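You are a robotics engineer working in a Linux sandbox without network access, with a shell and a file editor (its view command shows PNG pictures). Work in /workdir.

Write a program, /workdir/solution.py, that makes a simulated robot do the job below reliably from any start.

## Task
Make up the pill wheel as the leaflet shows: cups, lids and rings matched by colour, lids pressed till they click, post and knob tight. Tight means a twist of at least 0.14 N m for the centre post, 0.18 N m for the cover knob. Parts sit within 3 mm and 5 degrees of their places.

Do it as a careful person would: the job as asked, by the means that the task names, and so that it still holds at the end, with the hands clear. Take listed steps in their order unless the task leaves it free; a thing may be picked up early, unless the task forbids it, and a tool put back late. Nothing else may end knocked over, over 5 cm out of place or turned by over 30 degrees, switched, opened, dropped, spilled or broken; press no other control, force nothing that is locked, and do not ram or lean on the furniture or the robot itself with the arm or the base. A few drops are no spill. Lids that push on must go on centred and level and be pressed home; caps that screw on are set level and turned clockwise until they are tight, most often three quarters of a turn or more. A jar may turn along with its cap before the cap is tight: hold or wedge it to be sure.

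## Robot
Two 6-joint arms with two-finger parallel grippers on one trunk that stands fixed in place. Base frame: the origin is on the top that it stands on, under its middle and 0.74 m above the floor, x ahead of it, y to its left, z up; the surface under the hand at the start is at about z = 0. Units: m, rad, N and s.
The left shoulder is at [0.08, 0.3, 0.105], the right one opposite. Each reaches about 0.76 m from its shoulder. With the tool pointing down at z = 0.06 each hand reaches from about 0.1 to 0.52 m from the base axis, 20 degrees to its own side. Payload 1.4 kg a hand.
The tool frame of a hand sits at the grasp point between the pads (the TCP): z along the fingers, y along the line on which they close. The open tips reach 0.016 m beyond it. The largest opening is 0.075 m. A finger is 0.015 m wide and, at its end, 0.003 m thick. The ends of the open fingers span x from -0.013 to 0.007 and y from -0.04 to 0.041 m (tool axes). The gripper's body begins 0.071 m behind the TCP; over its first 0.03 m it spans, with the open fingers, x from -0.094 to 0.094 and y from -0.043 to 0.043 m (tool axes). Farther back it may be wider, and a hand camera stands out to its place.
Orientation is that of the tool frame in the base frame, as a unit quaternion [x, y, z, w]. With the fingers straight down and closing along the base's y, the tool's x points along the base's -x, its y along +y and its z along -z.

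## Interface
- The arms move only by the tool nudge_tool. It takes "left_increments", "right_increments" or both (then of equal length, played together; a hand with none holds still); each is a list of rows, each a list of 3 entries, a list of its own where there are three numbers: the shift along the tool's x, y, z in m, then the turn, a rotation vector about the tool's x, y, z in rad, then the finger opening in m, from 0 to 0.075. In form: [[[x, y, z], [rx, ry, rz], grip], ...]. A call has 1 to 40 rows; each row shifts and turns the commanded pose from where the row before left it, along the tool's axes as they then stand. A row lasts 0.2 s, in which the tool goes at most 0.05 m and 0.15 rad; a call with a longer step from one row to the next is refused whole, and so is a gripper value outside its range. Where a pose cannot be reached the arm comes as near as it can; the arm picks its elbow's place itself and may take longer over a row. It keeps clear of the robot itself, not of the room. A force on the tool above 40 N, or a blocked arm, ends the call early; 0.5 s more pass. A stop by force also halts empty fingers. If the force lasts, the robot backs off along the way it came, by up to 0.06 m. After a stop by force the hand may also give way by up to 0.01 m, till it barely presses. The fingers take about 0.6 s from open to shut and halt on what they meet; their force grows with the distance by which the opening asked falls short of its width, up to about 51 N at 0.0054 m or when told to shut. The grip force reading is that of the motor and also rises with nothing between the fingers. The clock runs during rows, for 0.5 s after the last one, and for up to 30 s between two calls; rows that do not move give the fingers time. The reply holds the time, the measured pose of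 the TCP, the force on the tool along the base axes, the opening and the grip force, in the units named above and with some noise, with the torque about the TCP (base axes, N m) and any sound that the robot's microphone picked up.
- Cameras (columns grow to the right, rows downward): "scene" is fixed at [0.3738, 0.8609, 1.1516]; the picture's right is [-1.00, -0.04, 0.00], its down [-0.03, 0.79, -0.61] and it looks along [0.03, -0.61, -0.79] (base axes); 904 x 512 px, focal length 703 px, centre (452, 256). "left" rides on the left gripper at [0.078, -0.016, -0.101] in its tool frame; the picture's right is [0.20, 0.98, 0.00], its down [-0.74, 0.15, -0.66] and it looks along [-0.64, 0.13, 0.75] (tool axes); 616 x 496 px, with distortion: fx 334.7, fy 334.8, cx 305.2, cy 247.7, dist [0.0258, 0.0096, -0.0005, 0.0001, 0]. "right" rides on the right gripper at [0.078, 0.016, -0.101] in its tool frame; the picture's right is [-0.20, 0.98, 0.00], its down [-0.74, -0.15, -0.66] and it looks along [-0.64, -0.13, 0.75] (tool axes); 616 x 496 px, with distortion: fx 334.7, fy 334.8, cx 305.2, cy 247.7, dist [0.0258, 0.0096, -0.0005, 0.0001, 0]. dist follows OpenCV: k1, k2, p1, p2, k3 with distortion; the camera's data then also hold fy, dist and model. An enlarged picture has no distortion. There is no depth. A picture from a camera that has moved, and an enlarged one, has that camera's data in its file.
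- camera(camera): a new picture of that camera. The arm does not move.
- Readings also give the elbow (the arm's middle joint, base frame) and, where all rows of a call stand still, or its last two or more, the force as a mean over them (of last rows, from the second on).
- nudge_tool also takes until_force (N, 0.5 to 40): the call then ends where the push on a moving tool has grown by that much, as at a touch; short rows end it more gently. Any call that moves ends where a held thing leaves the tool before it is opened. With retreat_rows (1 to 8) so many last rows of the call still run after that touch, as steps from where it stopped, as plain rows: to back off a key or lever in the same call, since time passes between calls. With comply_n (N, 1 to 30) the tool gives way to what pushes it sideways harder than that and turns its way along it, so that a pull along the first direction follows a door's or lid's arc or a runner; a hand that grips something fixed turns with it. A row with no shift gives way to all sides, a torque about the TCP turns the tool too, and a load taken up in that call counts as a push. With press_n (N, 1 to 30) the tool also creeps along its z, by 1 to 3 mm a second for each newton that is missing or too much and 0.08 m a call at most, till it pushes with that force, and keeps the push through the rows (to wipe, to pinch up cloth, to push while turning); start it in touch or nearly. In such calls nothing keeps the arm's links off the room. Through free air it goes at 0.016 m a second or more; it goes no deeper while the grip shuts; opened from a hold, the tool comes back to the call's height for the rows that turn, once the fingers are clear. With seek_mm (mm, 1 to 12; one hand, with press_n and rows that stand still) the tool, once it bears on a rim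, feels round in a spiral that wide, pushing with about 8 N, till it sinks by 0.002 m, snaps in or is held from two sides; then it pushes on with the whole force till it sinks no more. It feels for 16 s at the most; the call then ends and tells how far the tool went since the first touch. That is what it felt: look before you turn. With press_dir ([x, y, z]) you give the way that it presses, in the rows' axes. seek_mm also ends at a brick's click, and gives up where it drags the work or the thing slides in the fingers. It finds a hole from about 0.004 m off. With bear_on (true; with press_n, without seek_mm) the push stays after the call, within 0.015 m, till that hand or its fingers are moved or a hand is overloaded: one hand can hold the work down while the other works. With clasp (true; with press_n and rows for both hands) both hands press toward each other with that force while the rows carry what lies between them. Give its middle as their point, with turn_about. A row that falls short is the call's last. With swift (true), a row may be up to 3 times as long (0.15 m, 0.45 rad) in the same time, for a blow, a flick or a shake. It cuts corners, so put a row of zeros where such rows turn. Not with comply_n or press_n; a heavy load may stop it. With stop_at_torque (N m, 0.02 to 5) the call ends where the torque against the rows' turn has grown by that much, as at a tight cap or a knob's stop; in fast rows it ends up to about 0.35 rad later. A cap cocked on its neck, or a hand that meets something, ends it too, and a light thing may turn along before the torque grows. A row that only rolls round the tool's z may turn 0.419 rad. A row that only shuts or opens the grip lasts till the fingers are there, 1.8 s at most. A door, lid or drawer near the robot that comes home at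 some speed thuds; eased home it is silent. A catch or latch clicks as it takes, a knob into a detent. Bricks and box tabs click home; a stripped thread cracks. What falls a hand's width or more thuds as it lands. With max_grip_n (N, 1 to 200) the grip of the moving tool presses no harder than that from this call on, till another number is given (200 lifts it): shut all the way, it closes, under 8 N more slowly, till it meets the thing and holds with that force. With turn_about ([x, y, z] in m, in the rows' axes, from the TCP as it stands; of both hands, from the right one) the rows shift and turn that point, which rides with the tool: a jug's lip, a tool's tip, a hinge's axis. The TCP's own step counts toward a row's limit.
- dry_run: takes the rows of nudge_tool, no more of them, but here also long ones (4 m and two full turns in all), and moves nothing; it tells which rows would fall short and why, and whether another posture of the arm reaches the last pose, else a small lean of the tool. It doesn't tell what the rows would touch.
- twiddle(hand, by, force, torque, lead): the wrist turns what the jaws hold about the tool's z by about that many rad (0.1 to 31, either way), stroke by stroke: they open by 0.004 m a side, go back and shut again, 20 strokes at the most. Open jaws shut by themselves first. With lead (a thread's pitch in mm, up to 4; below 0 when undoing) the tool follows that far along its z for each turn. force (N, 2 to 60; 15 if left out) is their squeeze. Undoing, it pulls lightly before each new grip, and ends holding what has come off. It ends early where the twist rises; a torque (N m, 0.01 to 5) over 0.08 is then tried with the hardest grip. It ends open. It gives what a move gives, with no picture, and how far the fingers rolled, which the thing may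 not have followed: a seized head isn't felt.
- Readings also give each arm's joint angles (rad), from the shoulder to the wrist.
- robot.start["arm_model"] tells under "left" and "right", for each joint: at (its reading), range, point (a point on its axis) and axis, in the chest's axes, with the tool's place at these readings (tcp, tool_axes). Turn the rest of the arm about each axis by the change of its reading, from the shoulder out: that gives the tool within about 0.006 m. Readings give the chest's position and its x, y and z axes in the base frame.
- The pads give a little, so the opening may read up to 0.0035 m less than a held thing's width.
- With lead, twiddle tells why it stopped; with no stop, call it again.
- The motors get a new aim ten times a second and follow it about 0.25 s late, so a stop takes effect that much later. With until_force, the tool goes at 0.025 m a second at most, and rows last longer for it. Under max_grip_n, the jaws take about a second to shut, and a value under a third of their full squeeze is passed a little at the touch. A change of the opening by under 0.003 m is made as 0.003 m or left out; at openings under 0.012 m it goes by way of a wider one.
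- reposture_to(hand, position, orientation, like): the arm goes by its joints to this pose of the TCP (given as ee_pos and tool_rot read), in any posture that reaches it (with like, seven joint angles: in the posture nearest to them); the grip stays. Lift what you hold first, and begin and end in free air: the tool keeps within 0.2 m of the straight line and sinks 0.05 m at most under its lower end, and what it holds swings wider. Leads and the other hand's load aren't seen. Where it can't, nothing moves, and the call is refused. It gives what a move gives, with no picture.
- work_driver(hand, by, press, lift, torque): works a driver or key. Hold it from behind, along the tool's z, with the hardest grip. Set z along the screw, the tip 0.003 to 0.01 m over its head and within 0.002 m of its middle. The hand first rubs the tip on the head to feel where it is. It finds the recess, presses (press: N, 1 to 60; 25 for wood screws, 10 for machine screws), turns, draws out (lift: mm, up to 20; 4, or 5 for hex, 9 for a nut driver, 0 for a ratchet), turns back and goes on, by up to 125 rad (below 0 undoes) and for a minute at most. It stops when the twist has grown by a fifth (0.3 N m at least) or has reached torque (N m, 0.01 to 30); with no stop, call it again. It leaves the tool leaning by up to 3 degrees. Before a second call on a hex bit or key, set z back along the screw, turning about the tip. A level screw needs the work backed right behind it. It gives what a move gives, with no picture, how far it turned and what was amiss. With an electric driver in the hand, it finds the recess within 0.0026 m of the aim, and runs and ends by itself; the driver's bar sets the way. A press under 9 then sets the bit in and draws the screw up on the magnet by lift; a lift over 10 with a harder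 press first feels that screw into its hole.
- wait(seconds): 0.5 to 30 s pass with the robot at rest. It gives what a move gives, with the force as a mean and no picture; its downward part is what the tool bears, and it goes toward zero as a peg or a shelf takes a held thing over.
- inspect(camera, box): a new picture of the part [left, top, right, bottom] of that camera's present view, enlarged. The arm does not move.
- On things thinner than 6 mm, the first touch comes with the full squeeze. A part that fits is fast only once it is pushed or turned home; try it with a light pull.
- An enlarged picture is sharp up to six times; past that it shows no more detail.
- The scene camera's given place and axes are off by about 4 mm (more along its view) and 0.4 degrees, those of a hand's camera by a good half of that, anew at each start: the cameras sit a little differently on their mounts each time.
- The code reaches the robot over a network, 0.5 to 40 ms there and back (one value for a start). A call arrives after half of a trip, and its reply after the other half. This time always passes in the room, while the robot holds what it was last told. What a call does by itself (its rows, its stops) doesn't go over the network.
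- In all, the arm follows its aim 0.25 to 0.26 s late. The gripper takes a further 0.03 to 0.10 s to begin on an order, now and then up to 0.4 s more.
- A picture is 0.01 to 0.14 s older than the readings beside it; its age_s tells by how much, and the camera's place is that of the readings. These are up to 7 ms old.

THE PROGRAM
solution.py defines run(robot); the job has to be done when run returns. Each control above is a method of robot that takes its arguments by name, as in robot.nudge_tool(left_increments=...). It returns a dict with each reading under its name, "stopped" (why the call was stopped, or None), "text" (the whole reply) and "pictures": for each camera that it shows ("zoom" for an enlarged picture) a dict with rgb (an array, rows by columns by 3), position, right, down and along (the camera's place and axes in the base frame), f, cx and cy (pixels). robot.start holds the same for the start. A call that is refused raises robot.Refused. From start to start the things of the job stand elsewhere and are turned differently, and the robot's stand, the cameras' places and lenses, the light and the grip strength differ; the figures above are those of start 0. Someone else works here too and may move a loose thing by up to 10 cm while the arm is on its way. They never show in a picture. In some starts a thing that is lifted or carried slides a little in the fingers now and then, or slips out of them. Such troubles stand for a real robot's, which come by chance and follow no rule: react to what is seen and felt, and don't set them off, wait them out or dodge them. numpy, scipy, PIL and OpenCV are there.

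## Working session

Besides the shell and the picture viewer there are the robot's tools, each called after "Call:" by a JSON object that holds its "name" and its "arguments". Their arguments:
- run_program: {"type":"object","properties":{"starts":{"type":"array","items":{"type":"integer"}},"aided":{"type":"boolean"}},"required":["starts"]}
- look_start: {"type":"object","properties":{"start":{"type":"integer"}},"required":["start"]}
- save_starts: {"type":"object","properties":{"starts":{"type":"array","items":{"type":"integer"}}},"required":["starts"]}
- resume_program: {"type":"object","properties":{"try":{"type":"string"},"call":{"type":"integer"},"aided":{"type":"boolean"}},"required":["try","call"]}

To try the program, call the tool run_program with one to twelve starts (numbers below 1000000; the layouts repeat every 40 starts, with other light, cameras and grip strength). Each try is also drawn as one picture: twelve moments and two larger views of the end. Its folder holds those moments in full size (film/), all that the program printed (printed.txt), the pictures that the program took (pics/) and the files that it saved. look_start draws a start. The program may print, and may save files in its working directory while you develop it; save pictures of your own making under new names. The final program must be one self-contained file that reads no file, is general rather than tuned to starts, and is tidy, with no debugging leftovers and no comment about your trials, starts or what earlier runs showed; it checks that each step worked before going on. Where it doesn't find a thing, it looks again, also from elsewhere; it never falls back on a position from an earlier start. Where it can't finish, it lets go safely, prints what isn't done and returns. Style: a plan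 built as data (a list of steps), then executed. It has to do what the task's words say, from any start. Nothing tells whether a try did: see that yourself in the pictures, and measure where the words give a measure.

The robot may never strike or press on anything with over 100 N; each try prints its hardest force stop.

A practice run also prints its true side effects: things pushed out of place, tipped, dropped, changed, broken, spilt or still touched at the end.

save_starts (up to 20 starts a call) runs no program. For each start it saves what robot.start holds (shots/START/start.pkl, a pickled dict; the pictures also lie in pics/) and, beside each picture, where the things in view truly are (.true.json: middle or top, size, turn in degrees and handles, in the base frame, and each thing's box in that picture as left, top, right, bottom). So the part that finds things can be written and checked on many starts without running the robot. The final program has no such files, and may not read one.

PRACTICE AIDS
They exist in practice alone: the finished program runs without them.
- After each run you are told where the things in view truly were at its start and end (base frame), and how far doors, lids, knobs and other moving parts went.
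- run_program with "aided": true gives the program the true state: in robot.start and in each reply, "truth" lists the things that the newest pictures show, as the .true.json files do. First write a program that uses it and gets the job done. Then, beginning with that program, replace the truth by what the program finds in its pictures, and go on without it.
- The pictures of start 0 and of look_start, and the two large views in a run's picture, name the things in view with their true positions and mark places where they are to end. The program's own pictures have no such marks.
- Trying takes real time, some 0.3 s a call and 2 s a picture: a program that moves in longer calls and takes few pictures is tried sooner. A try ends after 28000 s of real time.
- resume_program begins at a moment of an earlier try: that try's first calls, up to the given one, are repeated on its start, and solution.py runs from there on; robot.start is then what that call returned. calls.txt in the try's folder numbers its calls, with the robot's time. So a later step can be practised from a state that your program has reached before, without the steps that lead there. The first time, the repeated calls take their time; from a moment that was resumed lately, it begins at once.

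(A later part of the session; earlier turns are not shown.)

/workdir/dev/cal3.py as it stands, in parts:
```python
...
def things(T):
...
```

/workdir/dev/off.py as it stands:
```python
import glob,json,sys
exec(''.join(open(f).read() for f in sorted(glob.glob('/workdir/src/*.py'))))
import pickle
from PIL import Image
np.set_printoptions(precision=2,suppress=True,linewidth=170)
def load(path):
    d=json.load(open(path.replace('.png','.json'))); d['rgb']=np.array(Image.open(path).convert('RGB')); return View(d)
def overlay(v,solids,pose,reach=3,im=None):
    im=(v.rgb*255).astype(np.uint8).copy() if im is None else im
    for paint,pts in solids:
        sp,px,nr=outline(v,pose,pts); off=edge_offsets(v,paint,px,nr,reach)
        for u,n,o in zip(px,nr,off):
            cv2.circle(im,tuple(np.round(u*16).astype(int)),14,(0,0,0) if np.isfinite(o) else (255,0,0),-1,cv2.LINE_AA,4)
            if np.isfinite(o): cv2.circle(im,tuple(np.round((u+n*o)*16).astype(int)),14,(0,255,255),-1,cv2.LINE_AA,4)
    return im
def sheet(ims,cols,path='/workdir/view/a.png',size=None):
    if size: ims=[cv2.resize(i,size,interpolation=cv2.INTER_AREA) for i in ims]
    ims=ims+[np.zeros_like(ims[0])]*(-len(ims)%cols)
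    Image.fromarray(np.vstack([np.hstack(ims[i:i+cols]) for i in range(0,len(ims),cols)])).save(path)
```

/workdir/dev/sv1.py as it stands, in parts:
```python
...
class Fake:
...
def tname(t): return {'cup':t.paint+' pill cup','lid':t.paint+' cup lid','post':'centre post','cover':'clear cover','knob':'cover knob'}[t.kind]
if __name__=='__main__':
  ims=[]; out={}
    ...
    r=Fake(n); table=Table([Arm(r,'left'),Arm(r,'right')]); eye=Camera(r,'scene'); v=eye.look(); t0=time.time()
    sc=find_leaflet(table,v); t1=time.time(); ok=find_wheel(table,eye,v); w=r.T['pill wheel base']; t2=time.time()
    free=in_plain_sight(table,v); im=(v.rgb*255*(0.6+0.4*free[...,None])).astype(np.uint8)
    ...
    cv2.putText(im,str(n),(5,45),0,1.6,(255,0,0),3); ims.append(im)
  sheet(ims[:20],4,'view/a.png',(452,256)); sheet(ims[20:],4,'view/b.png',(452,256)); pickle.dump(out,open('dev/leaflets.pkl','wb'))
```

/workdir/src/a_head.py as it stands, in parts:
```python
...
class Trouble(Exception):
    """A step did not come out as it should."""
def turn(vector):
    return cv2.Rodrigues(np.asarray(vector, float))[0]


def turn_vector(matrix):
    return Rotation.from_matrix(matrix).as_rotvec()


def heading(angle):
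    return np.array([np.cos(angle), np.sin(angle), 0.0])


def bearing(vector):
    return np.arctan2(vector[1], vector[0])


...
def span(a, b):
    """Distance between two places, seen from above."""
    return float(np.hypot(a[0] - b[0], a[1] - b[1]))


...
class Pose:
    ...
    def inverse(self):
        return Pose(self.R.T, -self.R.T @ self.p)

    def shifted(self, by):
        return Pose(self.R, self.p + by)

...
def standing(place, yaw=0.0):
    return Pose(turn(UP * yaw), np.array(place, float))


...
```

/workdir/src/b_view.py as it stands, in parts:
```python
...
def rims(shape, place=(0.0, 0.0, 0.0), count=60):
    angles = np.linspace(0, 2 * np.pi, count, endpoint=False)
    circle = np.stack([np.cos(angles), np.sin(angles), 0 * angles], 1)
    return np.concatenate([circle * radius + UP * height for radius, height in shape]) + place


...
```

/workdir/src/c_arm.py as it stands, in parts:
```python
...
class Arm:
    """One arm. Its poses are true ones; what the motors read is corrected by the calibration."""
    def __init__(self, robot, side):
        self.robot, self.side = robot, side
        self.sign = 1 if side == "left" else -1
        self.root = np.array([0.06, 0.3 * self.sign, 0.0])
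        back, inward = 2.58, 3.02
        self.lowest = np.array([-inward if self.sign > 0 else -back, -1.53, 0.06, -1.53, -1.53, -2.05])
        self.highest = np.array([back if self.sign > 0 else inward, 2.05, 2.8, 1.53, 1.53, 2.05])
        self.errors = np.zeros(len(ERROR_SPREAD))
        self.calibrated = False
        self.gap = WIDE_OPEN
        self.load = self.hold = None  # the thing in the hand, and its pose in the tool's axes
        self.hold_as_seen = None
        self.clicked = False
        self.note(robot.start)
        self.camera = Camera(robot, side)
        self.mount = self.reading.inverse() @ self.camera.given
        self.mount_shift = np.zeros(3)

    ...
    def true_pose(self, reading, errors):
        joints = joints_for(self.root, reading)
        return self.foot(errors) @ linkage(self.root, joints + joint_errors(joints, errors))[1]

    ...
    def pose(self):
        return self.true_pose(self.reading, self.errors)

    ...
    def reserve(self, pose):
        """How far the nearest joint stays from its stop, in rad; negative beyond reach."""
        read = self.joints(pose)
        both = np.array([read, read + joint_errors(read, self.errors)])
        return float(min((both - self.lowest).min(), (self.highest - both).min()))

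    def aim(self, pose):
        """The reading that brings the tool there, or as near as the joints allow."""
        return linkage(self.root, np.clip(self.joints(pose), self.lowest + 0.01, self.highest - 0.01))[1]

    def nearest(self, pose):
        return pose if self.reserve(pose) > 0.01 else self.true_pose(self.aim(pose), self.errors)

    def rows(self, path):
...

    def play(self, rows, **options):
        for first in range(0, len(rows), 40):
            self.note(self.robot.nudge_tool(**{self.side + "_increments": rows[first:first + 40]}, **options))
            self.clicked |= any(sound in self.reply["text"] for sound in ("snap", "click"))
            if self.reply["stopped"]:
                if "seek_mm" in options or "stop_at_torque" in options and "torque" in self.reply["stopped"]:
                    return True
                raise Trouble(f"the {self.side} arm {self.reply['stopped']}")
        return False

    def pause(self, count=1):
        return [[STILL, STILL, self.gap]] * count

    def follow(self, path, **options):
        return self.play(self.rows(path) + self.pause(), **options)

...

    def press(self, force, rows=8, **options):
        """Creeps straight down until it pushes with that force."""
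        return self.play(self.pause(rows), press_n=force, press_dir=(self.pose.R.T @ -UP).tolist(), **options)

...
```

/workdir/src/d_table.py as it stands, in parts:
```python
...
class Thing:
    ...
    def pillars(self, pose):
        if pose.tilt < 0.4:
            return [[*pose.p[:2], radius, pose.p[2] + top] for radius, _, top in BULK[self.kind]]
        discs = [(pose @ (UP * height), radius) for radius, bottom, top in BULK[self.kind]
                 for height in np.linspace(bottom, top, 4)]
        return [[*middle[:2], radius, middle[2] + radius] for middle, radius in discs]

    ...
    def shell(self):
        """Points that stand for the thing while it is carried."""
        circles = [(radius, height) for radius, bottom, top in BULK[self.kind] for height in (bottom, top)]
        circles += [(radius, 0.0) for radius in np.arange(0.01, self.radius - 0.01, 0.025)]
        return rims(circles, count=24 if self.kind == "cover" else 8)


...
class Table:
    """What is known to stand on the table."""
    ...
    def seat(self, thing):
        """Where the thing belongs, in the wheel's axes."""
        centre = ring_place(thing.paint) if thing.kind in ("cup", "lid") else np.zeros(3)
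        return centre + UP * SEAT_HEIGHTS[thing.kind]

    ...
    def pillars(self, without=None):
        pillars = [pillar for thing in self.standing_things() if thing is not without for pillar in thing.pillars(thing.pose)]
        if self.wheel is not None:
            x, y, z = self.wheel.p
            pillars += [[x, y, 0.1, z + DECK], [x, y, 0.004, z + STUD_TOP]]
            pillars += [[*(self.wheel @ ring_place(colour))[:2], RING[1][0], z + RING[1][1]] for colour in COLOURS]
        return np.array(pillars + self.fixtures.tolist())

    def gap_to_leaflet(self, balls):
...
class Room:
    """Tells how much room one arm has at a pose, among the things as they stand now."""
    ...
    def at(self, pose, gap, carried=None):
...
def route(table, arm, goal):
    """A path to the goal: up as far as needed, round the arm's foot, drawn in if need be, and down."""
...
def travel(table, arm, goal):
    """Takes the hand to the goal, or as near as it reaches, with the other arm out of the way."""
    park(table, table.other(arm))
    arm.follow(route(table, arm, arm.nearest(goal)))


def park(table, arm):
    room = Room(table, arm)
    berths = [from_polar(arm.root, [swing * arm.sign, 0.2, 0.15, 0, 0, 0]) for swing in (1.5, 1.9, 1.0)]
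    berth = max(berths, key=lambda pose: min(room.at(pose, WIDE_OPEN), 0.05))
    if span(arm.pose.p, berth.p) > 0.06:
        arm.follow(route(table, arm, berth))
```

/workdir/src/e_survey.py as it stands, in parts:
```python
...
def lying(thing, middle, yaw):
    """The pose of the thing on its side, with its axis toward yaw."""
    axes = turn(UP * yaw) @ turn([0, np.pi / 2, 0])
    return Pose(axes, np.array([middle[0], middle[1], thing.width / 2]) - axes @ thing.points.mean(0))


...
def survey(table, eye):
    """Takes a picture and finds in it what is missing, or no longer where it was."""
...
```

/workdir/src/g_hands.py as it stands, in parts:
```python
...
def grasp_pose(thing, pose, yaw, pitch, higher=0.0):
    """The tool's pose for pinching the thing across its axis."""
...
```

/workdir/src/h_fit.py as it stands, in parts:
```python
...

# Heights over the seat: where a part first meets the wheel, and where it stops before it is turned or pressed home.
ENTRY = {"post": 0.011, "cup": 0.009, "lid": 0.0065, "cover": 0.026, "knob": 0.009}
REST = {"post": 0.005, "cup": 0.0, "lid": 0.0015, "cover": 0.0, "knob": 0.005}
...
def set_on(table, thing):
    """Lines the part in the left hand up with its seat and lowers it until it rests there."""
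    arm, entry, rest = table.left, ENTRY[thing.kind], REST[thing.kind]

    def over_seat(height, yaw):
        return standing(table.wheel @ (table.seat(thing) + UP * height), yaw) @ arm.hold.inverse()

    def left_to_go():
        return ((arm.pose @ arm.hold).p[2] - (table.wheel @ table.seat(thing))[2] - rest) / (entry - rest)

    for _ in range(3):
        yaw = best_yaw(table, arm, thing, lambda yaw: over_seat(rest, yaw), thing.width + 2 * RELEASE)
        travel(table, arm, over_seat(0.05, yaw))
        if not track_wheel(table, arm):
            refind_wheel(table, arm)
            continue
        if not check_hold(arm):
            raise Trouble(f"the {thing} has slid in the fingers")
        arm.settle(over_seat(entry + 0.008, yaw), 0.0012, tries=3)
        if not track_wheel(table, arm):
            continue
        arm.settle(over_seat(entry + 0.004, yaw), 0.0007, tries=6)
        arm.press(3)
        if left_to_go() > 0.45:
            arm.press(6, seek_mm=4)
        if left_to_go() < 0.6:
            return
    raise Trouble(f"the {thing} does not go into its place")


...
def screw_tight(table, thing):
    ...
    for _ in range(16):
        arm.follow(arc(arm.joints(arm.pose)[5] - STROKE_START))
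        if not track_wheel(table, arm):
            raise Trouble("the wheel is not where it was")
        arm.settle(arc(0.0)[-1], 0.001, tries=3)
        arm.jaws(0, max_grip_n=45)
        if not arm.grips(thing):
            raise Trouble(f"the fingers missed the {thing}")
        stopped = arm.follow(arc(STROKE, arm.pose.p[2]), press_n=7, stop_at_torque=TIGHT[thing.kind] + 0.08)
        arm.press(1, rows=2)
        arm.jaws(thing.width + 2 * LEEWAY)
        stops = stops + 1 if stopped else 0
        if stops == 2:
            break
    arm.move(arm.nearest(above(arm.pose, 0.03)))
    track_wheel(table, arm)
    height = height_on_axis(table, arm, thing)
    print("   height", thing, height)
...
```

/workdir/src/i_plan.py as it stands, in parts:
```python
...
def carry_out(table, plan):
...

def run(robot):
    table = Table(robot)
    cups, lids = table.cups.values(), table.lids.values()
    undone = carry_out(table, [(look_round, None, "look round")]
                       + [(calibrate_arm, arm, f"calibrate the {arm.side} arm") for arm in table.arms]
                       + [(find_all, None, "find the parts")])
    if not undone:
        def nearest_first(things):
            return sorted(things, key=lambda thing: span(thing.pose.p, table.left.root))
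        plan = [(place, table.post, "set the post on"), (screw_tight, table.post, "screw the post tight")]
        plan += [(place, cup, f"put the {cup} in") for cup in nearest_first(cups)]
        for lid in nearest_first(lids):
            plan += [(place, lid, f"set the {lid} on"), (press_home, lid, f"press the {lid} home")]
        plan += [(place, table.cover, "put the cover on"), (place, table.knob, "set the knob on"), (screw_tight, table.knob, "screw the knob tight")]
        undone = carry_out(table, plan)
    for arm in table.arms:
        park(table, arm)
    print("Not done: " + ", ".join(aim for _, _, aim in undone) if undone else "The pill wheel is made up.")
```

View /workdir/view/a.png

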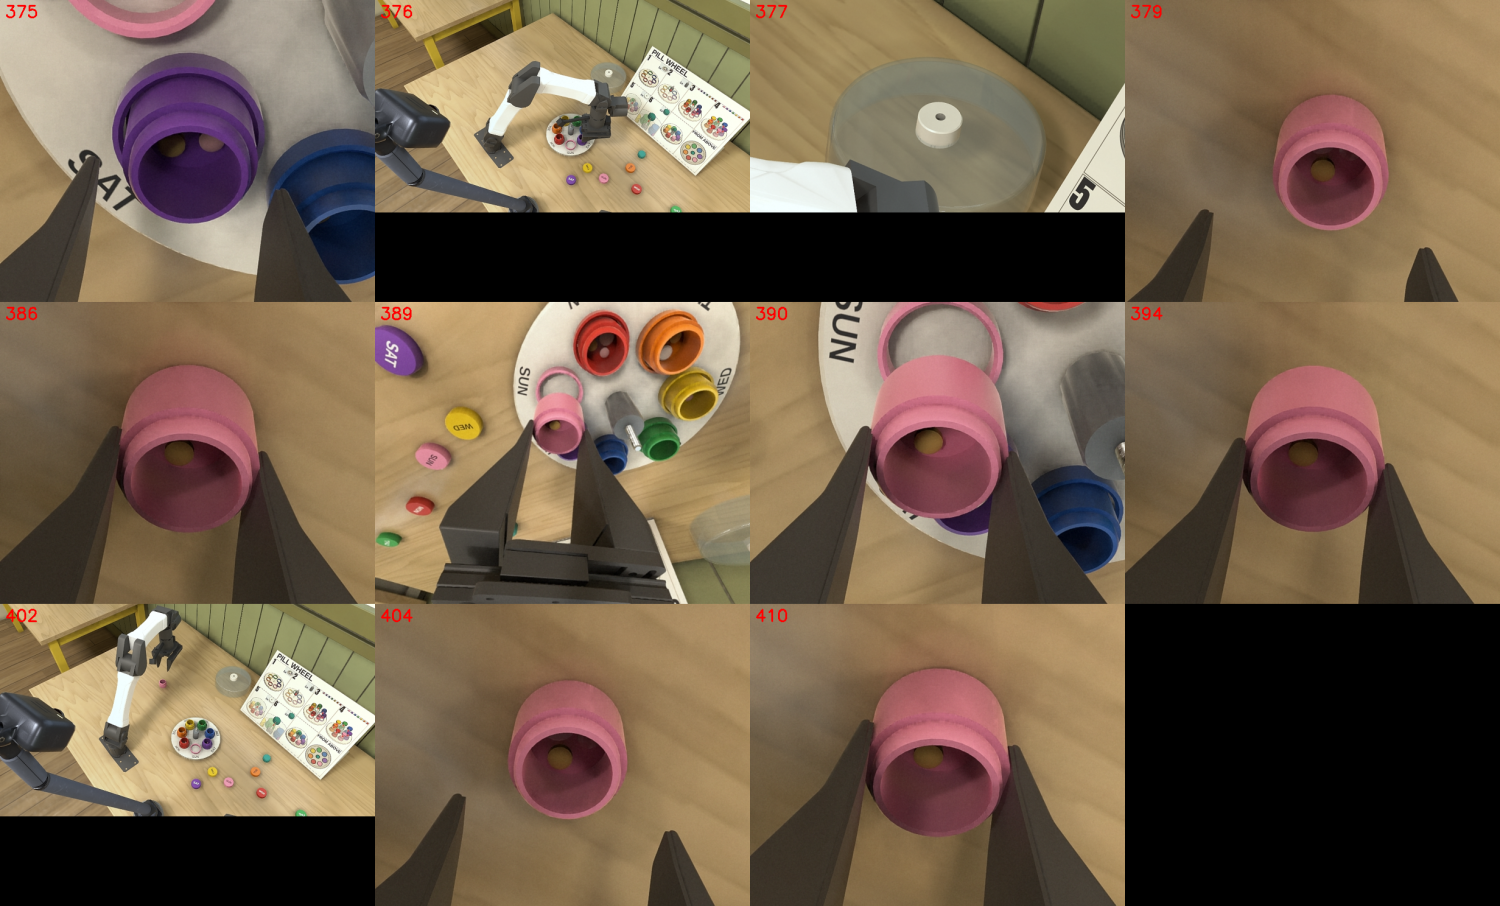

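```bash
cd /workdir && cp -r src old/src_018 && python - <<'E'
def sub(path,old,new,count=1):
    s=open(path).read(); assert s.count(old)>=1,(path,old); open(path,'w').write(s.replace(old,new) if count==0 else s.replace(old,new,count))
A='src/c_arm.py'
sub(A,"-1.53, 0.06, -1.53, -1.53, -2.05])","-1.53, 0.1, -1.53, -1.53, -2.05])")
sub(A,'''        return pose if self.reserve(pose) > 0.01 else self.true_pose(self.aim(pose), self.errors)
''','''        """The pose, leaned out and drawn in just enough to be within reach."""
        out = heading(bearing(pose.p - self.root))
        for lean in np.arange(0.0, 0.7, 0.025):
            eased = Pose(turn(np.cross(out, UP) * lean) @ pose.R, pose.p - 0.05 * lean * out)
            if self.reserve(eased) > 0.035:
                return eased
        return self.true_pose(self.aim(pose), self.errors)
''')
sub(A,'''    def play(self, rows, **options):
        for first''','''    def play(self, rows, **options):
        """Runs the rows; tells whether they ended in the way that the options ask for."""
        for first''')
sub(A,'''                raise Trouble(f"the {self.side} arm {self.reply['stopped']}")
        return False
''','''                raise Trouble(f"the {self.side} arm {self.reply['stopped']}")
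            if "out of reach" in self.reply["text"]:
                break
        return False
''')
sub(A,'''    def press(self, force, rows=8, **options):
        """Creeps straight down until it pushes with that force."""
        return self.play(self.pause(rows), press_n=force,''','''    def press(self, force, depth=0.012, **options):
        """Creeps straight down, by about that depth at most, until it pushes with that force."""
        return self.play(self.pause(3 + int(depth / 0.0024)), press_n=force,''')
D='src/d_table.py'
sub(D,'''np.arange(0.01, self.radius - 0.01, 0.025)]
        return rims(circles, count=24 if self.kind == "cover" else 8)''','''np.arange(0.01, self.radius - 0.01, 0.02)]
        return rims(circles, count=32 if self.kind == "cover" else 8)''')
sub(D,'''    arm.follow(route(table, arm, arm.nearest(goal)))

''','''    go(table, arm, goal)


def go(table, arm, goal):
    goal = arm.nearest(goal)
    for _ in range(4):
        arm.follow(route(table, arm, goal))
        if np.linalg.norm(arm.pose.p - goal.p) < 0.025 and np.linalg.norm(turn_vector(arm.pose.R @ goal.R.T)) < 0.15:
            return
    raise Trouble(f"the {arm.side} arm falls short")

''')
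sub(D,"        arm.follow(route(table, arm, berth))","        go(table, arm, berth)")
H='src/h_fit.py'
sub(H,'''# Heights over the seat: where a part first meets the wheel, and where it stops before it is turned or pressed home.
''','''# Heights over the seat: where a part is lined up, where it first meets the wheel, and where it comes to rest
# before it is turned or pressed home.
LINE_UP = {"post": 0.05, "cup": 0.05, "lid": 0.05, "cover": 0.082, "knob": 0.04}
''')
sub(H,"over_seat(0.05, yaw)","over_seat(LINE_UP[thing.kind], yaw)")
sub(H,"        arm.press(3)\n","        arm.press(3, entry + 0.004)\n")
sub(H,"arm.press(1, rows=2)","arm.press(1, 0.0)")
sub(H,"press_n=7,","press_n=9,")
E
cat > dev/mock.py <<'E'
import sys,time,io,contextlib
import glob,json,pickle
exec(''.join(open(f).read() for f in sorted(glob.glob('/workdir/src/*.py'))))
np.set_printoptions(precision=2,suppress=True,linewidth=170)
LAY=pickle.load(open('/workdir/dev/layouts.pkl','rb'))
class R:
    Refused=RuntimeError
    def __init__(s,n): s.start=pickle.load(open(f'/workdir/shots/{n}/start.pkl','rb'))
LOG=[]; STATE={}
def play(self,rows,**o):
    table=STATE['table']; room=Room(table,self,other_arm=True) if len(rows)>6 and STATE.get('go') else None
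    for sh,rv,g in rows:
        self.reading=self.reading@Pose(turn(rv),np.array(sh))
        if self.reserve(self.pose)<0.005: STATE['limit']=STATE.get('limit',0)+1
        if room is not None:
            c=room.at(self.pose,self.gap,None if self.load is None else self.hold@self.load.shell); STATE['clear']=min(STATE.get('clear',1),c)
        if self.load is not None and self.load.kind=='cup': STATE['tilt']=max(STATE.get('tilt',0),(self.pose@self.hold).tilt)
    STATE['rows']=STATE.get('rows',0)+len(rows); self.opening=self.gap; self.clicked=True
    return 'stop_at_torque' in o
Arm.play=play; Arm.grips=lambda s,t:True; Arm.look=lambda s,*a,**k:None
def press(self,force,depth=0.012,**o):
    t=self.load
    if t is not None:
        P=self.pose@self.hold; table=STATE['table']
        z=(table.wheel@table.seat(t))[2]+REST[t.kind] if span(P.p,table.wheel.p)<0.08 else (0 if P.tilt<0.4 else t.width/2)
        self.reading=self.reading.shifted(UP*(z-P.p[2]))
Arm.press=press
pinpoint=lambda v,t,g,s:(g,1.0); seen_in_hand=lambda a:None; track_wheel=lambda t,a:True; examine_post=lambda t:None; survey=lambda t,e:None
height_on_axis=lambda table,arm,t:STATE.get('h',0.0); check_seat=lambda *a:None
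_take=take
def take(table,arm,thing,way):
    r=Room(table,arm,thing,thing.pose); g=grasp_pose(thing,thing.pose,*way)
    LOG.append(f"{thing.paint[:3]}{thing.kind[:3]}:{arm.side[0]}{np.degrees(way[1]):.0f}/{r.at(g,thing.width+2*LEEWAY)*1000:.0f}"); _take(table,arm,thing,way)
_go=go
def go(table,arm,goal):
    STATE['go']=True
    try: _go(table,arm,goal)
    finally: STATE['go']=False
def build(n,seed=None):
    L=LAY[n]; table=Table(R(n)); STATE.clear(); STATE['table']=table; LOG.clear()
    table.wheel=standing(*L['wheel']); table.leaflet=standing(*L['leaflet'])
    for t in table.things:
        p,a=L[str(t)]; t.pose=standing(p) if a is None else lying(t,p,a); table.ground.append(list(p[:2]))
    for a in table.arms: a.calibrated=True
    return table
def shove(table,rng,which):
    for _ in range(200):
        d=rng.uniform(0.05,0.1)*heading(rng.uniform(0,7)); t=None if which=='wheel' else which
        p=(table.wheel.p if t is None else t.middle)+d; rad=0.1 if t is None else t.radius
        w=table.wheel
        if t is None: table.wheel=None
        P=table.pillars(without=t); table.wheel=w
        if (np.linalg.norm(P[:,:2]-p[:2],axis=1)-P[:,2]).min()>rad+0.01 and table.gap_to_leaflet(np.array([[p[0],p[1],0,rad]]))>0.01 and span(p,table.left.root)<0.75:
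            if t is None: table.wheel=w.shifted(d)
            else: t.pose=t.pose.shifted(d)
            return d
def one(arg):
    n,mode=arg; t0=time.time(); table=build(n); rng=np.random.default_rng(n+1000*len(mode)); out=io.StringIO()
    if mode.startswith('wheel'): shove(table,rng,'wheel')
    with contextlib.redirect_stdout(out):
        try:
            for a in (table.right,table.left): park(table,a)
            undone=carry_out(table,assembly(table))
        except Trouble as e: print('EXC',e); undone=[1]
    msgs=sorted(set(l for l in out.getvalue().split('\n') if l and 'height' not in l))
    hard=[l for l in LOG if int(l.split('/')[1])<9 or abs(int(l.split(':')[1][1:].split('/')[0]))>45]
    return f"{n:2d} {'FAIL' if undone else 'ok  '} r={span(table.wheel.p,table.left.root):.2f} takes={len(LOG)} rows={STATE['rows']} clear={STATE.get('clear',1)*1000:.0f} tilt={np.degrees(STATE.get('tilt',0)):.0f} lim={STATE.get('limit',0)} {time.time()-t0:.0f}s {' '.join(hard)} {msgs or ''}"
if __name__=='__main__':
    from multiprocessing import Pool
    mode=sys.argv[1]; ns=[int(a) for a in sys.argv[2:]] or range(40)
    with Pool(2) as p:
        for l in p.imap(one,[(n,mode) for n in ns]): print(l,flush=True)
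E
cat > dev/mklay.py <<'E'
import sys; sys.path.insert(0,'dev')
from off import *
from sv1 import Fake,tname
LF=pickle.load(open('dev/leaflets.pkl','rb')); out={}
for n in range(40):
    r=Fake(n); table=Table(r); T={}
    for c in ('left','right','scene'):
        for t in json.load(open(f'shots/{n}/pics/000_{c}.true.json'))['things']: T[t['name']]=t
    table.leaflet=standing(*LF[n]); survey(table,table.scene)
    offs=[(th.middle-T[tname(th)]['centre'])[:2] for th in table.things if th.pose is not None and tname(th) in T]; off=np.append(np.median(offs,axis=0),0)
    w=T['pill wheel base']; L={'wheel':([*w['centre'][:2],0],np.radians(w['yaw']-90)),'leaflet':(np.array(LF[n][0])-off,LF[n][1])}; notes=[]
    for th in table.things:
        t=T.get(tname(th))
        if t is not None:
            a=None
            if t['tilt']>45:
                a=np.radians(t['yaw']+90)
                if th.pose is not None and not th.upright: notes.append('post %d/%d'%(np.degrees(bearing(th.pose.R[:,2])),t['yaw'])); a=bearing(th.pose.R[:,2])
            L[str(th)]=(np.array([*t['centre'][:2],0]),a)
            if th.pose is not None and span(th.middle-off,t['centre'])>0.015: notes.append(f'WRONG {th} {span(th.middle-off,t["centre"]):.3f}')
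        elif th.pose is not None: L[str(th)]=((th.middle-off)*[1,1,0],None if th.upright else bearing(th.pose.R[:,2]))
    rng=np.random.default_rng(n)
    for th in table.things:
        if str(th) not in L:
            notes.append('guess '+str(th))
            for _ in range(5000):
                p=np.array([rng.uniform(0.3,0.5),rng.uniform(0.15,0.4),0]) if th.kind=='cup' else np.array([rng.uniform(0.2,0.48),rng.uniform(-0.3,0.05),0])
                if all(span(p,v[0])>{'wheel':0.135,'cover':0.12}.get(k,0.06) for k,v in L.items() if k!='leaflet'):
                    table.leaflet=standing(*L['leaflet'])
                    if table.gap_to_leaflet(np.array([[*p,0]]))>0.05: break
            L[str(th)]=(p,rng.uniform(0,7) if th.kind=='post' else None)
    out[n]=L; print(n,off[:2]*1000,'knob',L['knob'][0][:2],'post',L['post'][0][:2],L['post'][1] is None,notes,flush=True)
pickle.dump(out,open('dev/layouts.pkl','wb'))
E
python dev/mklay.py
```

```text
0 [ 0.37 -0.02] knob [ 0.32 -0.16] post [ 0.44 -0.1 ] False ['guess purple lid']
1 [  7.56 -10.66] knob [ 0.47 -0.08] post [0.44 0.02] False ['WRONG yellow lid 0.475', 'guess blue cup']
2 [-5.76 -0.71] knob [ 0.33 -0.08] post [ 0.4  -0.04] False []
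3 [-5.08  4.14] knob [ 0.24 -0.21] post [ 0.25 -0.12] False ['post -48/-48', 'guess orange cup']
4 [11.09 -0.76] knob [ 0.33 -0.12] post [ 0.44 -0.07] False ['post 169/172', 'WRONG post 0.015', 'guess green cup', 'guess pink cup']
5 [-0.35 10.87] knob [ 0.33 -0.2 ] post [ 0.41 -0.06] True []
6 [-1.8  -8.63] knob [ 0.48 -0.13] post [ 0.48 -0.01] False ['guess orange cup']
7 [ 4.03 -1.74] knob [ 0.41 -0.13] post [ 0.47 -0.05] False ['WRONG yellow lid 0.488']
8 [-13.66  -6.46] knob [ 0.52 -0.12] post [ 0.52 -0.  ] False []
9 [-7.24  8.81] knob [0.47 0.06] post [ 0.44 -0.2 ] False ['guess post']
10 [-1.61  6.96] knob [0.42 0.14] post [0.44 0.25] False ['post -40/-41', 'guess purple cup']
11 [ 4.58 -4.79] knob [ 0.26 -0.16] post [ 0.38 -0.12] False ['post -179/179', 'guess blue cup', 'guess red lid', 'guess yellow lid']
12 [-3.47 -7.83] knob [ 0.48 -0.15] post [ 0.49 -0.07] False ['guess orange cup']
13 [10.15  5.94] knob [ 0.36 -0.08] post [ 0.44 -0.  ] False ['guess post']
14 [-0.7  -5.51] knob [ 0.29 -0.15] post [ 0.37 -0.12] False []
15 [4.37 6.65] knob [ 0.35 -0.14] post [0.21 0.01] False ['guess post']
16 [-3.35  1.56] knob [0.48 0.09] post [ 0.36 -0.15] False ['guess post']
17 [0.86 5.3 ] knob [ 0.35 -0.02] post [ 0.2  -0.24] False ['guess post']
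18 [-16.95  -1.15] knob [ 0.51 -0.12] post [0.46 0.08] False ['guess purple lid', 'guess pink lid']
19 [-13.93   0.42] knob [0.39 0.01] post [0.4 0.1] False []
20 [ 7.37 -9.25] knob [ 0.33 -0.17] post [ 0.31 -0.07] False ['post 160/160', 'guess yellow lid']
21 [ 1.14 -6.36] knob [ 0.34 -0.1 ] post [ 0.45 -0.05] False ['WRONG yellow lid 0.513', 'guess green cup']
22 [ 1.69 -3.6 ] knob [ 0.36 -0.07] post [ 0.4 -0. ] False []
23 [1.61 0.79] knob [ 0.31 -0.12] post [ 0.36 -0.06] False []
24 [-15.62   2.01] knob [ 0.28 -0.2 ] post [ 0.36 -0.08] False []
25 [4.95 5.36] knob [ 0.31 -0.14] post [ 0.25 -0.3 ] False ['guess post']
26 [-11.41   7.45] knob [ 0.44 -0.12] post [0.48 0.03] False ['post -105/-107', 'guess blue cup']
27 [6.46 6.78] knob [ 0.45 -0.13] post [ 0.46 -0.02] False ['guess post', 'guess orange lid']
28 [-8.1  -7.18] knob [ 0.48 -0.1 ] post [ 0.48 -0.05] True ['guess blue lid']
29 [ 1.63 10.59] knob [ 0.43 -0.03] post [ 0.21 -0.12] False ['guess post']
30 [-0.47 -0.88] knob [0.45 0.03] post [0.46 0.2 ] False ['post 126/126', 'guess red cup', 'guess blue cup']
31 [4.63 7.42] knob [ 0.43 -0.09] post [ 0.21 -0.24] False ['guess post']
32 [ 4.05 -7.96] knob [0.4  0.15] post [0.4  0.29] True ['guess red lid']
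33 [3.45 1.79] knob [ 0.22 -0.13] post [0.45 0.03] False []
34 [1.63 7.64] knob [ 0.49 -0.05] post [0.2  0.01] False ['guess post']
35 [-6.06 -0.18] knob [ 0.46 -0.  ] post [0.45 0.16] False ['post -75/-77', 'guess orange cup']
36 [3.98 2.66] knob [ 0.31 -0.06] post [ 0.25 -0.16] False ['guess post']
37 [-1.74  2.05] knob [ 0.32 -0.1 ] post [ 0.42 -0.01] False []
38 [2.26 1.08] knob [ 0.45 -0.16] post [ 0.46 -0.29] False ['guess post', 'guess yellow lid']
39 [-5.23 -3.06] knob [ 0.24 -0.26] post [ 0.38 -0.1 ] False []
```

```bash
cd /workdir && sed -i "s/a=np.radians(t\['yaw'\]+90)/a=np.radians(t['yaw'])/; s/; a=bearing(th.pose.R\[:,2\])$//" dev/mklay.py && python dev/mklay.py >/dev/null && python - <<'E'
s=open('/workdir/src/i_plan.py').read()
i=s.index('def run(robot):')
s=s[:i]+'''def preparation(table):
    return [(look_round, None, "look round"),
            (calibrate_arm, table.left, "calibrate the left arm"),
            (calibrate_arm, table.right, "calibrate the right arm"),
            (find_all, None, "find the parts")]


def assembly(table):
    """The leaflet's steps. Near parts go first, which clears the way to the far ones."""
    def nearest_first(things):
        return sorted(things.values(), key=lambda thing: span(thing.pose.p, table.left.root))

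    plan = [(place, table.post, "set the post on"), (screw_tight, table.post, "screw the post tight")]
    plan += [(place, cup, f"put the {cup} in its ring") for cup in nearest_first(table.cups)]
    for lid in nearest_first(table.lids):
        plan += [(place, lid, f"set the {lid} on"), (press_home, lid, f"press the {lid} home")]
    return plan + [(place, table.cover, "put the cover on"), (place, table.knob, "set the knob on"),
                   (screw_tight, table.knob, "screw the knob tight")]


def run(robot):
    table = Table(robot)
    undone = carry_out(table, preparation(table)) or carry_out(table, assembly(table))
    for arm in table.arms:
        park(table, arm)
    print("Not done: " + ", ".join(aim for _, _, aim in undone) if undone else "The pill wheel is made up.")
'''
open('/workdir/src/i_plan.py','w').write(s)
E
export OMP_NUM_THREADS=1 OPENBLAS_NUM_THREADS=1; timeout 570 python dev/mock.py plain
```

```text
 0 ok   r=0.39 takes=25 rows=2024 clear=-2 tilt=10 lim=0 13s whicov:l57/18 ['set the blue lid on: the left arm has no free way']
 1 ok   r=0.34 takes=23 rows=2082 clear=16 tilt=10 lim=0 7s pincup:l0/7 
 2 ok   r=0.36 takes=23 rows=1740 clear=-7 tilt=10 lim=0 6s whicov:l52/18 
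 3 FAIL r=0.34 takes=17 rows=1014 clear=17 tilt=10 lim=0 9s  ['set the red lid on: the left arm has no free way']
 4 ok   r=0.37 takes=21 rows=1558 clear=16 tilt=10 lim=0 5s whicov:l63/18 
 5 FAIL r=0.37 takes=18 rows=1326 clear=14 tilt=9 lim=0 5s grecup:l46/27 yelcup:l52/27 ['put the cover on: no hand can take the cover']
 6 ok   r=0.27 takes=24 rows=2166 clear=17 tilt=3 lim=0 8s  
 7 ok   r=0.38 takes=25 rows=2048 clear=16 tilt=11 lim=0 9s whicov:l63/18 
 8 ok   r=0.35 takes=25 rows=2354 clear=15 tilt=11 lim=0 9s  
 9 ok   r=0.28 takes=20 rows=1535 clear=17 tilt=6 lim=0 5s  
10 ok   r=0.20 takes=20 rows=1489 clear=17 tilt=10 lim=0 5s  
11 ok   r=0.28 takes=22 rows=1767 clear=-5 tilt=11 lim=0 8s whicov:l57/18 
12 ok   r=0.37 takes=25 rows=2464 clear=16 tilt=9 lim=0 10s  
13 ok   r=0.30 takes=23 rows=1835 clear=17 tilt=9 lim=0 7s whicov:l63/18 
14 ok   r=0.41 takes=21 rows=1790 clear=16 tilt=10 lim=0 7s whicov:l46/18 
15 FAIL r=0.42 takes=19 rows=1602 clear=17 tilt=10 lim=0 8s yelcup:l46/27 ['put the cover on: no hand can take the cover']
16 ok   r=0.25 takes=22 rows=1856 clear=17 tilt=0 lim=0 6s  
17 ok   r=0.28 takes=23 rows=1677 clear=-0 tilt=10 lim=0 6s grecup:l52/27 blulid:l0/8 whicov:l63/18 
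18 ok   r=0.28 takes=24 rows=2185 clear=15 tilt=6 lim=0 8s  
19 ok   r=0.25 takes=19 rows=1552 clear=-1 tilt=1 lim=0 6s  
20 FAIL r=0.28 takes=18 rows=991 clear=17 tilt=9 lim=0 8s  ['set the blue lid on: the left arm has no free way']
21 ok   r=0.35 takes=23 rows=1921 clear=15 tilt=16 lim=0 7s whicov:l52/18 
22 ok   r=0.40 takes=22 rows=1710 clear=-17 tilt=10 lim=0 7s yelcup:l46/27 whicov:l57/18 
23 ok   r=0.33 takes=23 rows=1900 clear=-1 tilt=11 lim=0 7s whicov:l57/18 
24 FAIL r=0.29 takes=22 rows=1166 clear=16 tilt=10 lim=0 9s  ['set the blue lid on: the left arm has no free way']
25 FAIL r=0.40 takes=10 rows=820 clear=17 tilt=11 lim=0 26s yelcup:l57/5 ['put the yellow cup in its ring: there is no free place for the yellow cup']
26 ok   r=0.34 takes=22 rows=2012 clear=17 tilt=10 lim=0 7s grepos:r43/6 
27 ok   r=0.31 takes=25 rows=2309 clear=17 tilt=4 lim=0 8s  
28 ok   r=0.31 takes=23 rows=2062 clear=15 tilt=6 lim=0 8s  
29 ok   r=0.27 takes=21 rows=1792 clear=16 tilt=9 lim=0 6s  
30 ok   r=0.24 takes=20 rows=1524 clear=16 tilt=6 lim=0 5s  
31 FAIL r=0.40 takes=18 rows=1512 clear=3 tilt=11 lim=0 5s grepos:r-43/6 ['put the cover on: no hand can take the cover']
32 ok   r=0.21 takes=18 rows=1433 clear=17 tilt=6 lim=0 5s  
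33 ok   r=0.27 takes=22 rows=1590 clear=-7 tilt=9 lim=0 5s whicov:l46/18 
34 ok   r=0.26 takes=24 rows=2209 clear=17 tilt=6 lim=0 8s  
35 ok   r=0.25 takes=20 rows=1620 clear=17 tilt=17 lim=0 5s  
36 ok   r=0.33 takes=23 rows=1669 clear=17 tilt=9 lim=0 7s whicov:l46/18 
37 ok   r=0.34 takes=22 rows=1592 clear=16 tilt=9 lim=0 5s whicov:l52/18 
38 ok   r=0.27 takes=25 rows=2309 clear=16 tilt=3 lim=0 8s  
39 FAIL r=0.35 takes=21 rows=1600 clear=-1 tilt=7 lim=0 9s  ['put the cover on: no hand can take the cover']
```

```bash
cd /workdir && cat > dev/m1.py <<'E'
import sys; sys.path.insert(0,'dev')
import mock; from mock import *
for n in range(40):
    t=build(n); c=t.cover.pose.p; L=t.leaflet.inverse()@c
    print(n,'cover',c[:2],'rL %.3f rR %.3f'%(span(c,t.left.root),span(c,t.right.root)),'in leaflet frame',L[:2],'gap %.3f'%t.gap_to_leaflet(np.array([[*c[:2],0.02,0.085]])),'far cups',sorted(round(span(k.pose.p,t.left.root),3) for k in t.cups.values())[-2:], 'lids rR',np.array([min(span(k.pose.p,t.right.root) for k in t.lids.values()),max(min(span(k.pose.p,t.right.root),span(k.pose.p,t.left.root)) for k in t.lids.values())]),'mast %.3f'%min(span(k.pose.p,(0,0)) for k in t.lids.values()))
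E
python dev/m1.py
```

```text
0 cover [0.72 0.08] rL 0.697 rR 0.760 in leaflet frame [-0.02 -0.42] gap 0.114 far cups [0.562, 0.573] lids rR [0.15 0.29] mast 0.113
1 cover [0.59 0.44] rL 0.550 rR 0.910 in leaflet frame [ 0.05 -0.5 ] gap 0.182 far cups [0.391, 0.446] lids rR [0.2 0.4] mast 0.157
2 cover [0.71 0.23] rL 0.658 rR 0.842 in leaflet frame [ 0.01 -0.42] gap 0.122 far cups [0.566, 0.638] lids rR [0.16 0.38] mast 0.111
3 cover [0.64 0.15] rL 0.600 rR 0.733 in leaflet frame [ 0.05 -0.36] gap 0.077 far cups [0.439, 0.511] lids rR [0.1  0.27] mast 0.107
4 cover [0.75 0.1 ] rL 0.722 rR 0.802 in leaflet frame [-0.03 -0.46] gap 0.110 far cups [0.536, 0.582] lids rR [0.21 0.37] mast 0.110
5 cover [0.78 0.13] rL 0.737 rR 0.836 in leaflet frame [ 0.01 -0.41] gap 0.120 far cups [0.649, 0.678] lids rR [0.14 0.38] mast 0.104
6 cover [0.6  0.34] rL 0.546 rR 0.841 in leaflet frame [-0.06 -0.4 ] gap 0.077 far cups [0.369, 0.416] lids rR [0.22 0.45] mast 0.139
7 cover [0.76 0.18] rL 0.709 rR 0.847 in leaflet frame [ 0.03 -0.44] gap 0.147 far cups [0.592, 0.64] lids rR [0.18 0.38] mast 0.179
8 cover [0.61 0.41] rL 0.558 rR 0.894 in leaflet frame [-0.02 -0.43] gap 0.120 far cups [0.442, 0.453] lids rR [0.14 0.41] mast 0.187
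9 cover [0.58 0.54] rL 0.572 rR 0.988 in leaflet frame [-0.02 -0.36] gap 0.062 far cups [0.472, 0.604] lids rR [0.29 0.44] mast 0.109
10 cover [0.56 0.52] rL 0.551 rR 0.963 in leaflet frame [-0.02 -0.44] gap 0.116 far cups [0.421, 0.487] lids rR [0.3  0.37] mast 0.149
11 cover [0.73 0.08] rL 0.705 rR 0.767 in leaflet frame [-0.05 -0.43] gap 0.085 far cups [0.544, 0.583] lids rR [0.13 0.33] mast 0.102
12 cover [0.6  0.31] rL 0.541 rR 0.814 in leaflet frame [-0.01 -0.36] gap 0.064 far cups [0.419, 0.424] lids rR [0.16 0.48] mast 0.270
13 cover [0.75 0.16] rL 0.707 rR 0.834 in leaflet frame [-0.1  -0.47] gap 0.036 far cups [0.554, 0.602] lids rR [0.14 0.43] mast 0.147
14 cover [0.69 0.16] rL 0.650 rR 0.782 in leaflet frame [ 0.02 -0.41] gap 0.119 far cups [0.472, 0.555] lids rR [0.14 0.36] mast 0.114
15 cover [0.78 0.18] rL 0.734 rR 0.868 in leaflet frame [-0.02 -0.41] gap 0.118 far cups [0.582, 0.651] lids rR [0.14 0.4 ] mast 0.133
16 cover [0.54 0.51] rL 0.525 rR 0.940 in leaflet frame [ 0.02 -0.41] gap 0.115 far cups [0.395, 0.416] lids rR [0.27 0.48] mast 0.211
17 cover [0.74 0.11] rL 0.706 rR 0.794 in leaflet frame [-0.07 -0.37] gap 0.062 far cups [0.587, 0.676] lids rR [0.24 0.34] mast 0.089
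18 cover [0.62 0.33] rL 0.557 rR 0.843 in leaflet frame [ 0.01 -0.39] gap 0.096 far cups [0.361, 0.454] lids rR [0.12 0.43] mast 0.242
19 cover [0.54 0.5 ] rL 0.518 rR 0.932 in leaflet frame [-0.04 -0.42] gap 0.098 far cups [0.338, 0.428] lids rR [0.17 0.38] mast 0.102
20 cover [0.72 0.13] rL 0.681 rR 0.789 in leaflet frame [ 0.   -0.47] gap 0.139 far cups [0.558, 0.581] lids rR [0.12 0.37] mast 0.137
21 cover [0.71 0.13] rL 0.670 rR 0.775 in leaflet frame [ 0.03 -0.34] gap 0.046 far cups [0.542, 0.636] lids rR [0.2  0.34] mast 0.108
22 cover [0.75 0.24] rL 0.693 rR 0.878 in leaflet frame [ 0.06 -0.41] gap 0.124 far cups [0.594, 0.648] lids rR [0.18 0.36] mast 0.153
23 cover [0.75 0.16] rL 0.701 rR 0.824 in leaflet frame [-0.04 -0.39] gap 0.090 far cups [0.61, 0.635] lids rR [0.13 0.35] mast 0.155
24 cover [0.75 0.05] rL 0.734 rR 0.772 in leaflet frame [-0.06 -0.35] gap 0.052 far cups [0.553, 0.622] lids rR [0.15 0.31] mast 0.150
25 cover [0.75 0.02] rL 0.745 rR 0.761 in leaflet frame [-0.11 -0.33] gap 0.026 far cups [0.709, 0.717] lids rR [0.16 0.37] mast 0.157
26 cover [0.56 0.45] rL 0.519 rR 0.903 in leaflet frame [ 0.06 -0.53] gap 0.193 far cups [0.414, 0.442] lids rR [0.27 0.44] mast 0.206
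27 cover [0.57 0.46] rL 0.534 rR 0.917 in leaflet frame [-0.05 -0.46] gap 0.087 far cups [0.387, 0.39] lids rR [0.2  0.41] mast 0.195
28 cover [0.57 0.28] rL 0.511 rR 0.771 in leaflet frame [ 0.02 -0.36] gap 0.065 far cups [0.382, 0.395] lids rR [0.32 0.48] mast 0.203
29 cover [0.58 0.49] rL 0.558 rR 0.949 in leaflet frame [-0.01 -0.39] gap 0.094 far cups [0.405, 0.417] lids rR [0.15 0.52] mast 0.133
30 cover [0.56 0.52] rL 0.550 rR 0.964 in leaflet frame [-0.03 -0.39] gap 0.095 far cups [0.402, 0.472] lids rR [0.3  0.44] mast 0.138
31 cover [0.79 0.14] rL 0.744 rR 0.847 in leaflet frame [-0.04 -0.34] gap 0.047 far cups [0.554, 0.618] lids rR [0.14 0.36] mast 0.110
32 cover [0.51 0.65] rL 0.564 rR 1.046 in leaflet frame [ 0.03 -0.41] gap 0.115 far cups [0.408, 0.425] lids rR [0.27 0.35] mast 0.229
33 cover [0.69 0.18] rL 0.639 rR 0.793 in leaflet frame [ 0.03 -0.36] gap 0.072 far cups [0.542, 0.569] lids rR [0.23 0.39] mast 0.100
34 cover [0.66 0.35] rL 0.597 rR 0.884 in leaflet frame [-0.08 -0.38] gap 0.053 far cups [0.423, 0.451] lids rR [0.24 0.51] mast 0.163
35 cover [0.53 0.47] rL 0.500 rR 0.904 in leaflet frame [-0.   -0.38] gap 0.086 far cups [0.455, 0.548] lids rR [0.37 0.42] mast 0.153
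36 cover [0.7  0.21] rL 0.649 rR 0.823 in leaflet frame [-0.02 -0.4 ] gap 0.105 far cups [0.63, 0.634] lids rR [0.2  0.33] mast 0.129
37 cover [0.72 0.15] rL 0.672 rR 0.798 in leaflet frame [-0.02 -0.35] gap 0.057 far cups [0.579, 0.64] lids rR [0.24 0.37] mast 0.161
38 cover [0.58 0.41] rL 0.532 rR 0.881 in leaflet frame [-0.05 -0.41] gap 0.082 far cups [0.394, 0.41] lids rR [0.18 0.36] mast 0.225
39 cover [0.75 0.04] rL 0.737 rR 0.772 in leaflet frame [-0.04 -0.36] gap 0.069 far cups [0.53, 0.639] lids rR [0.11 0.33] mast 0.122
```

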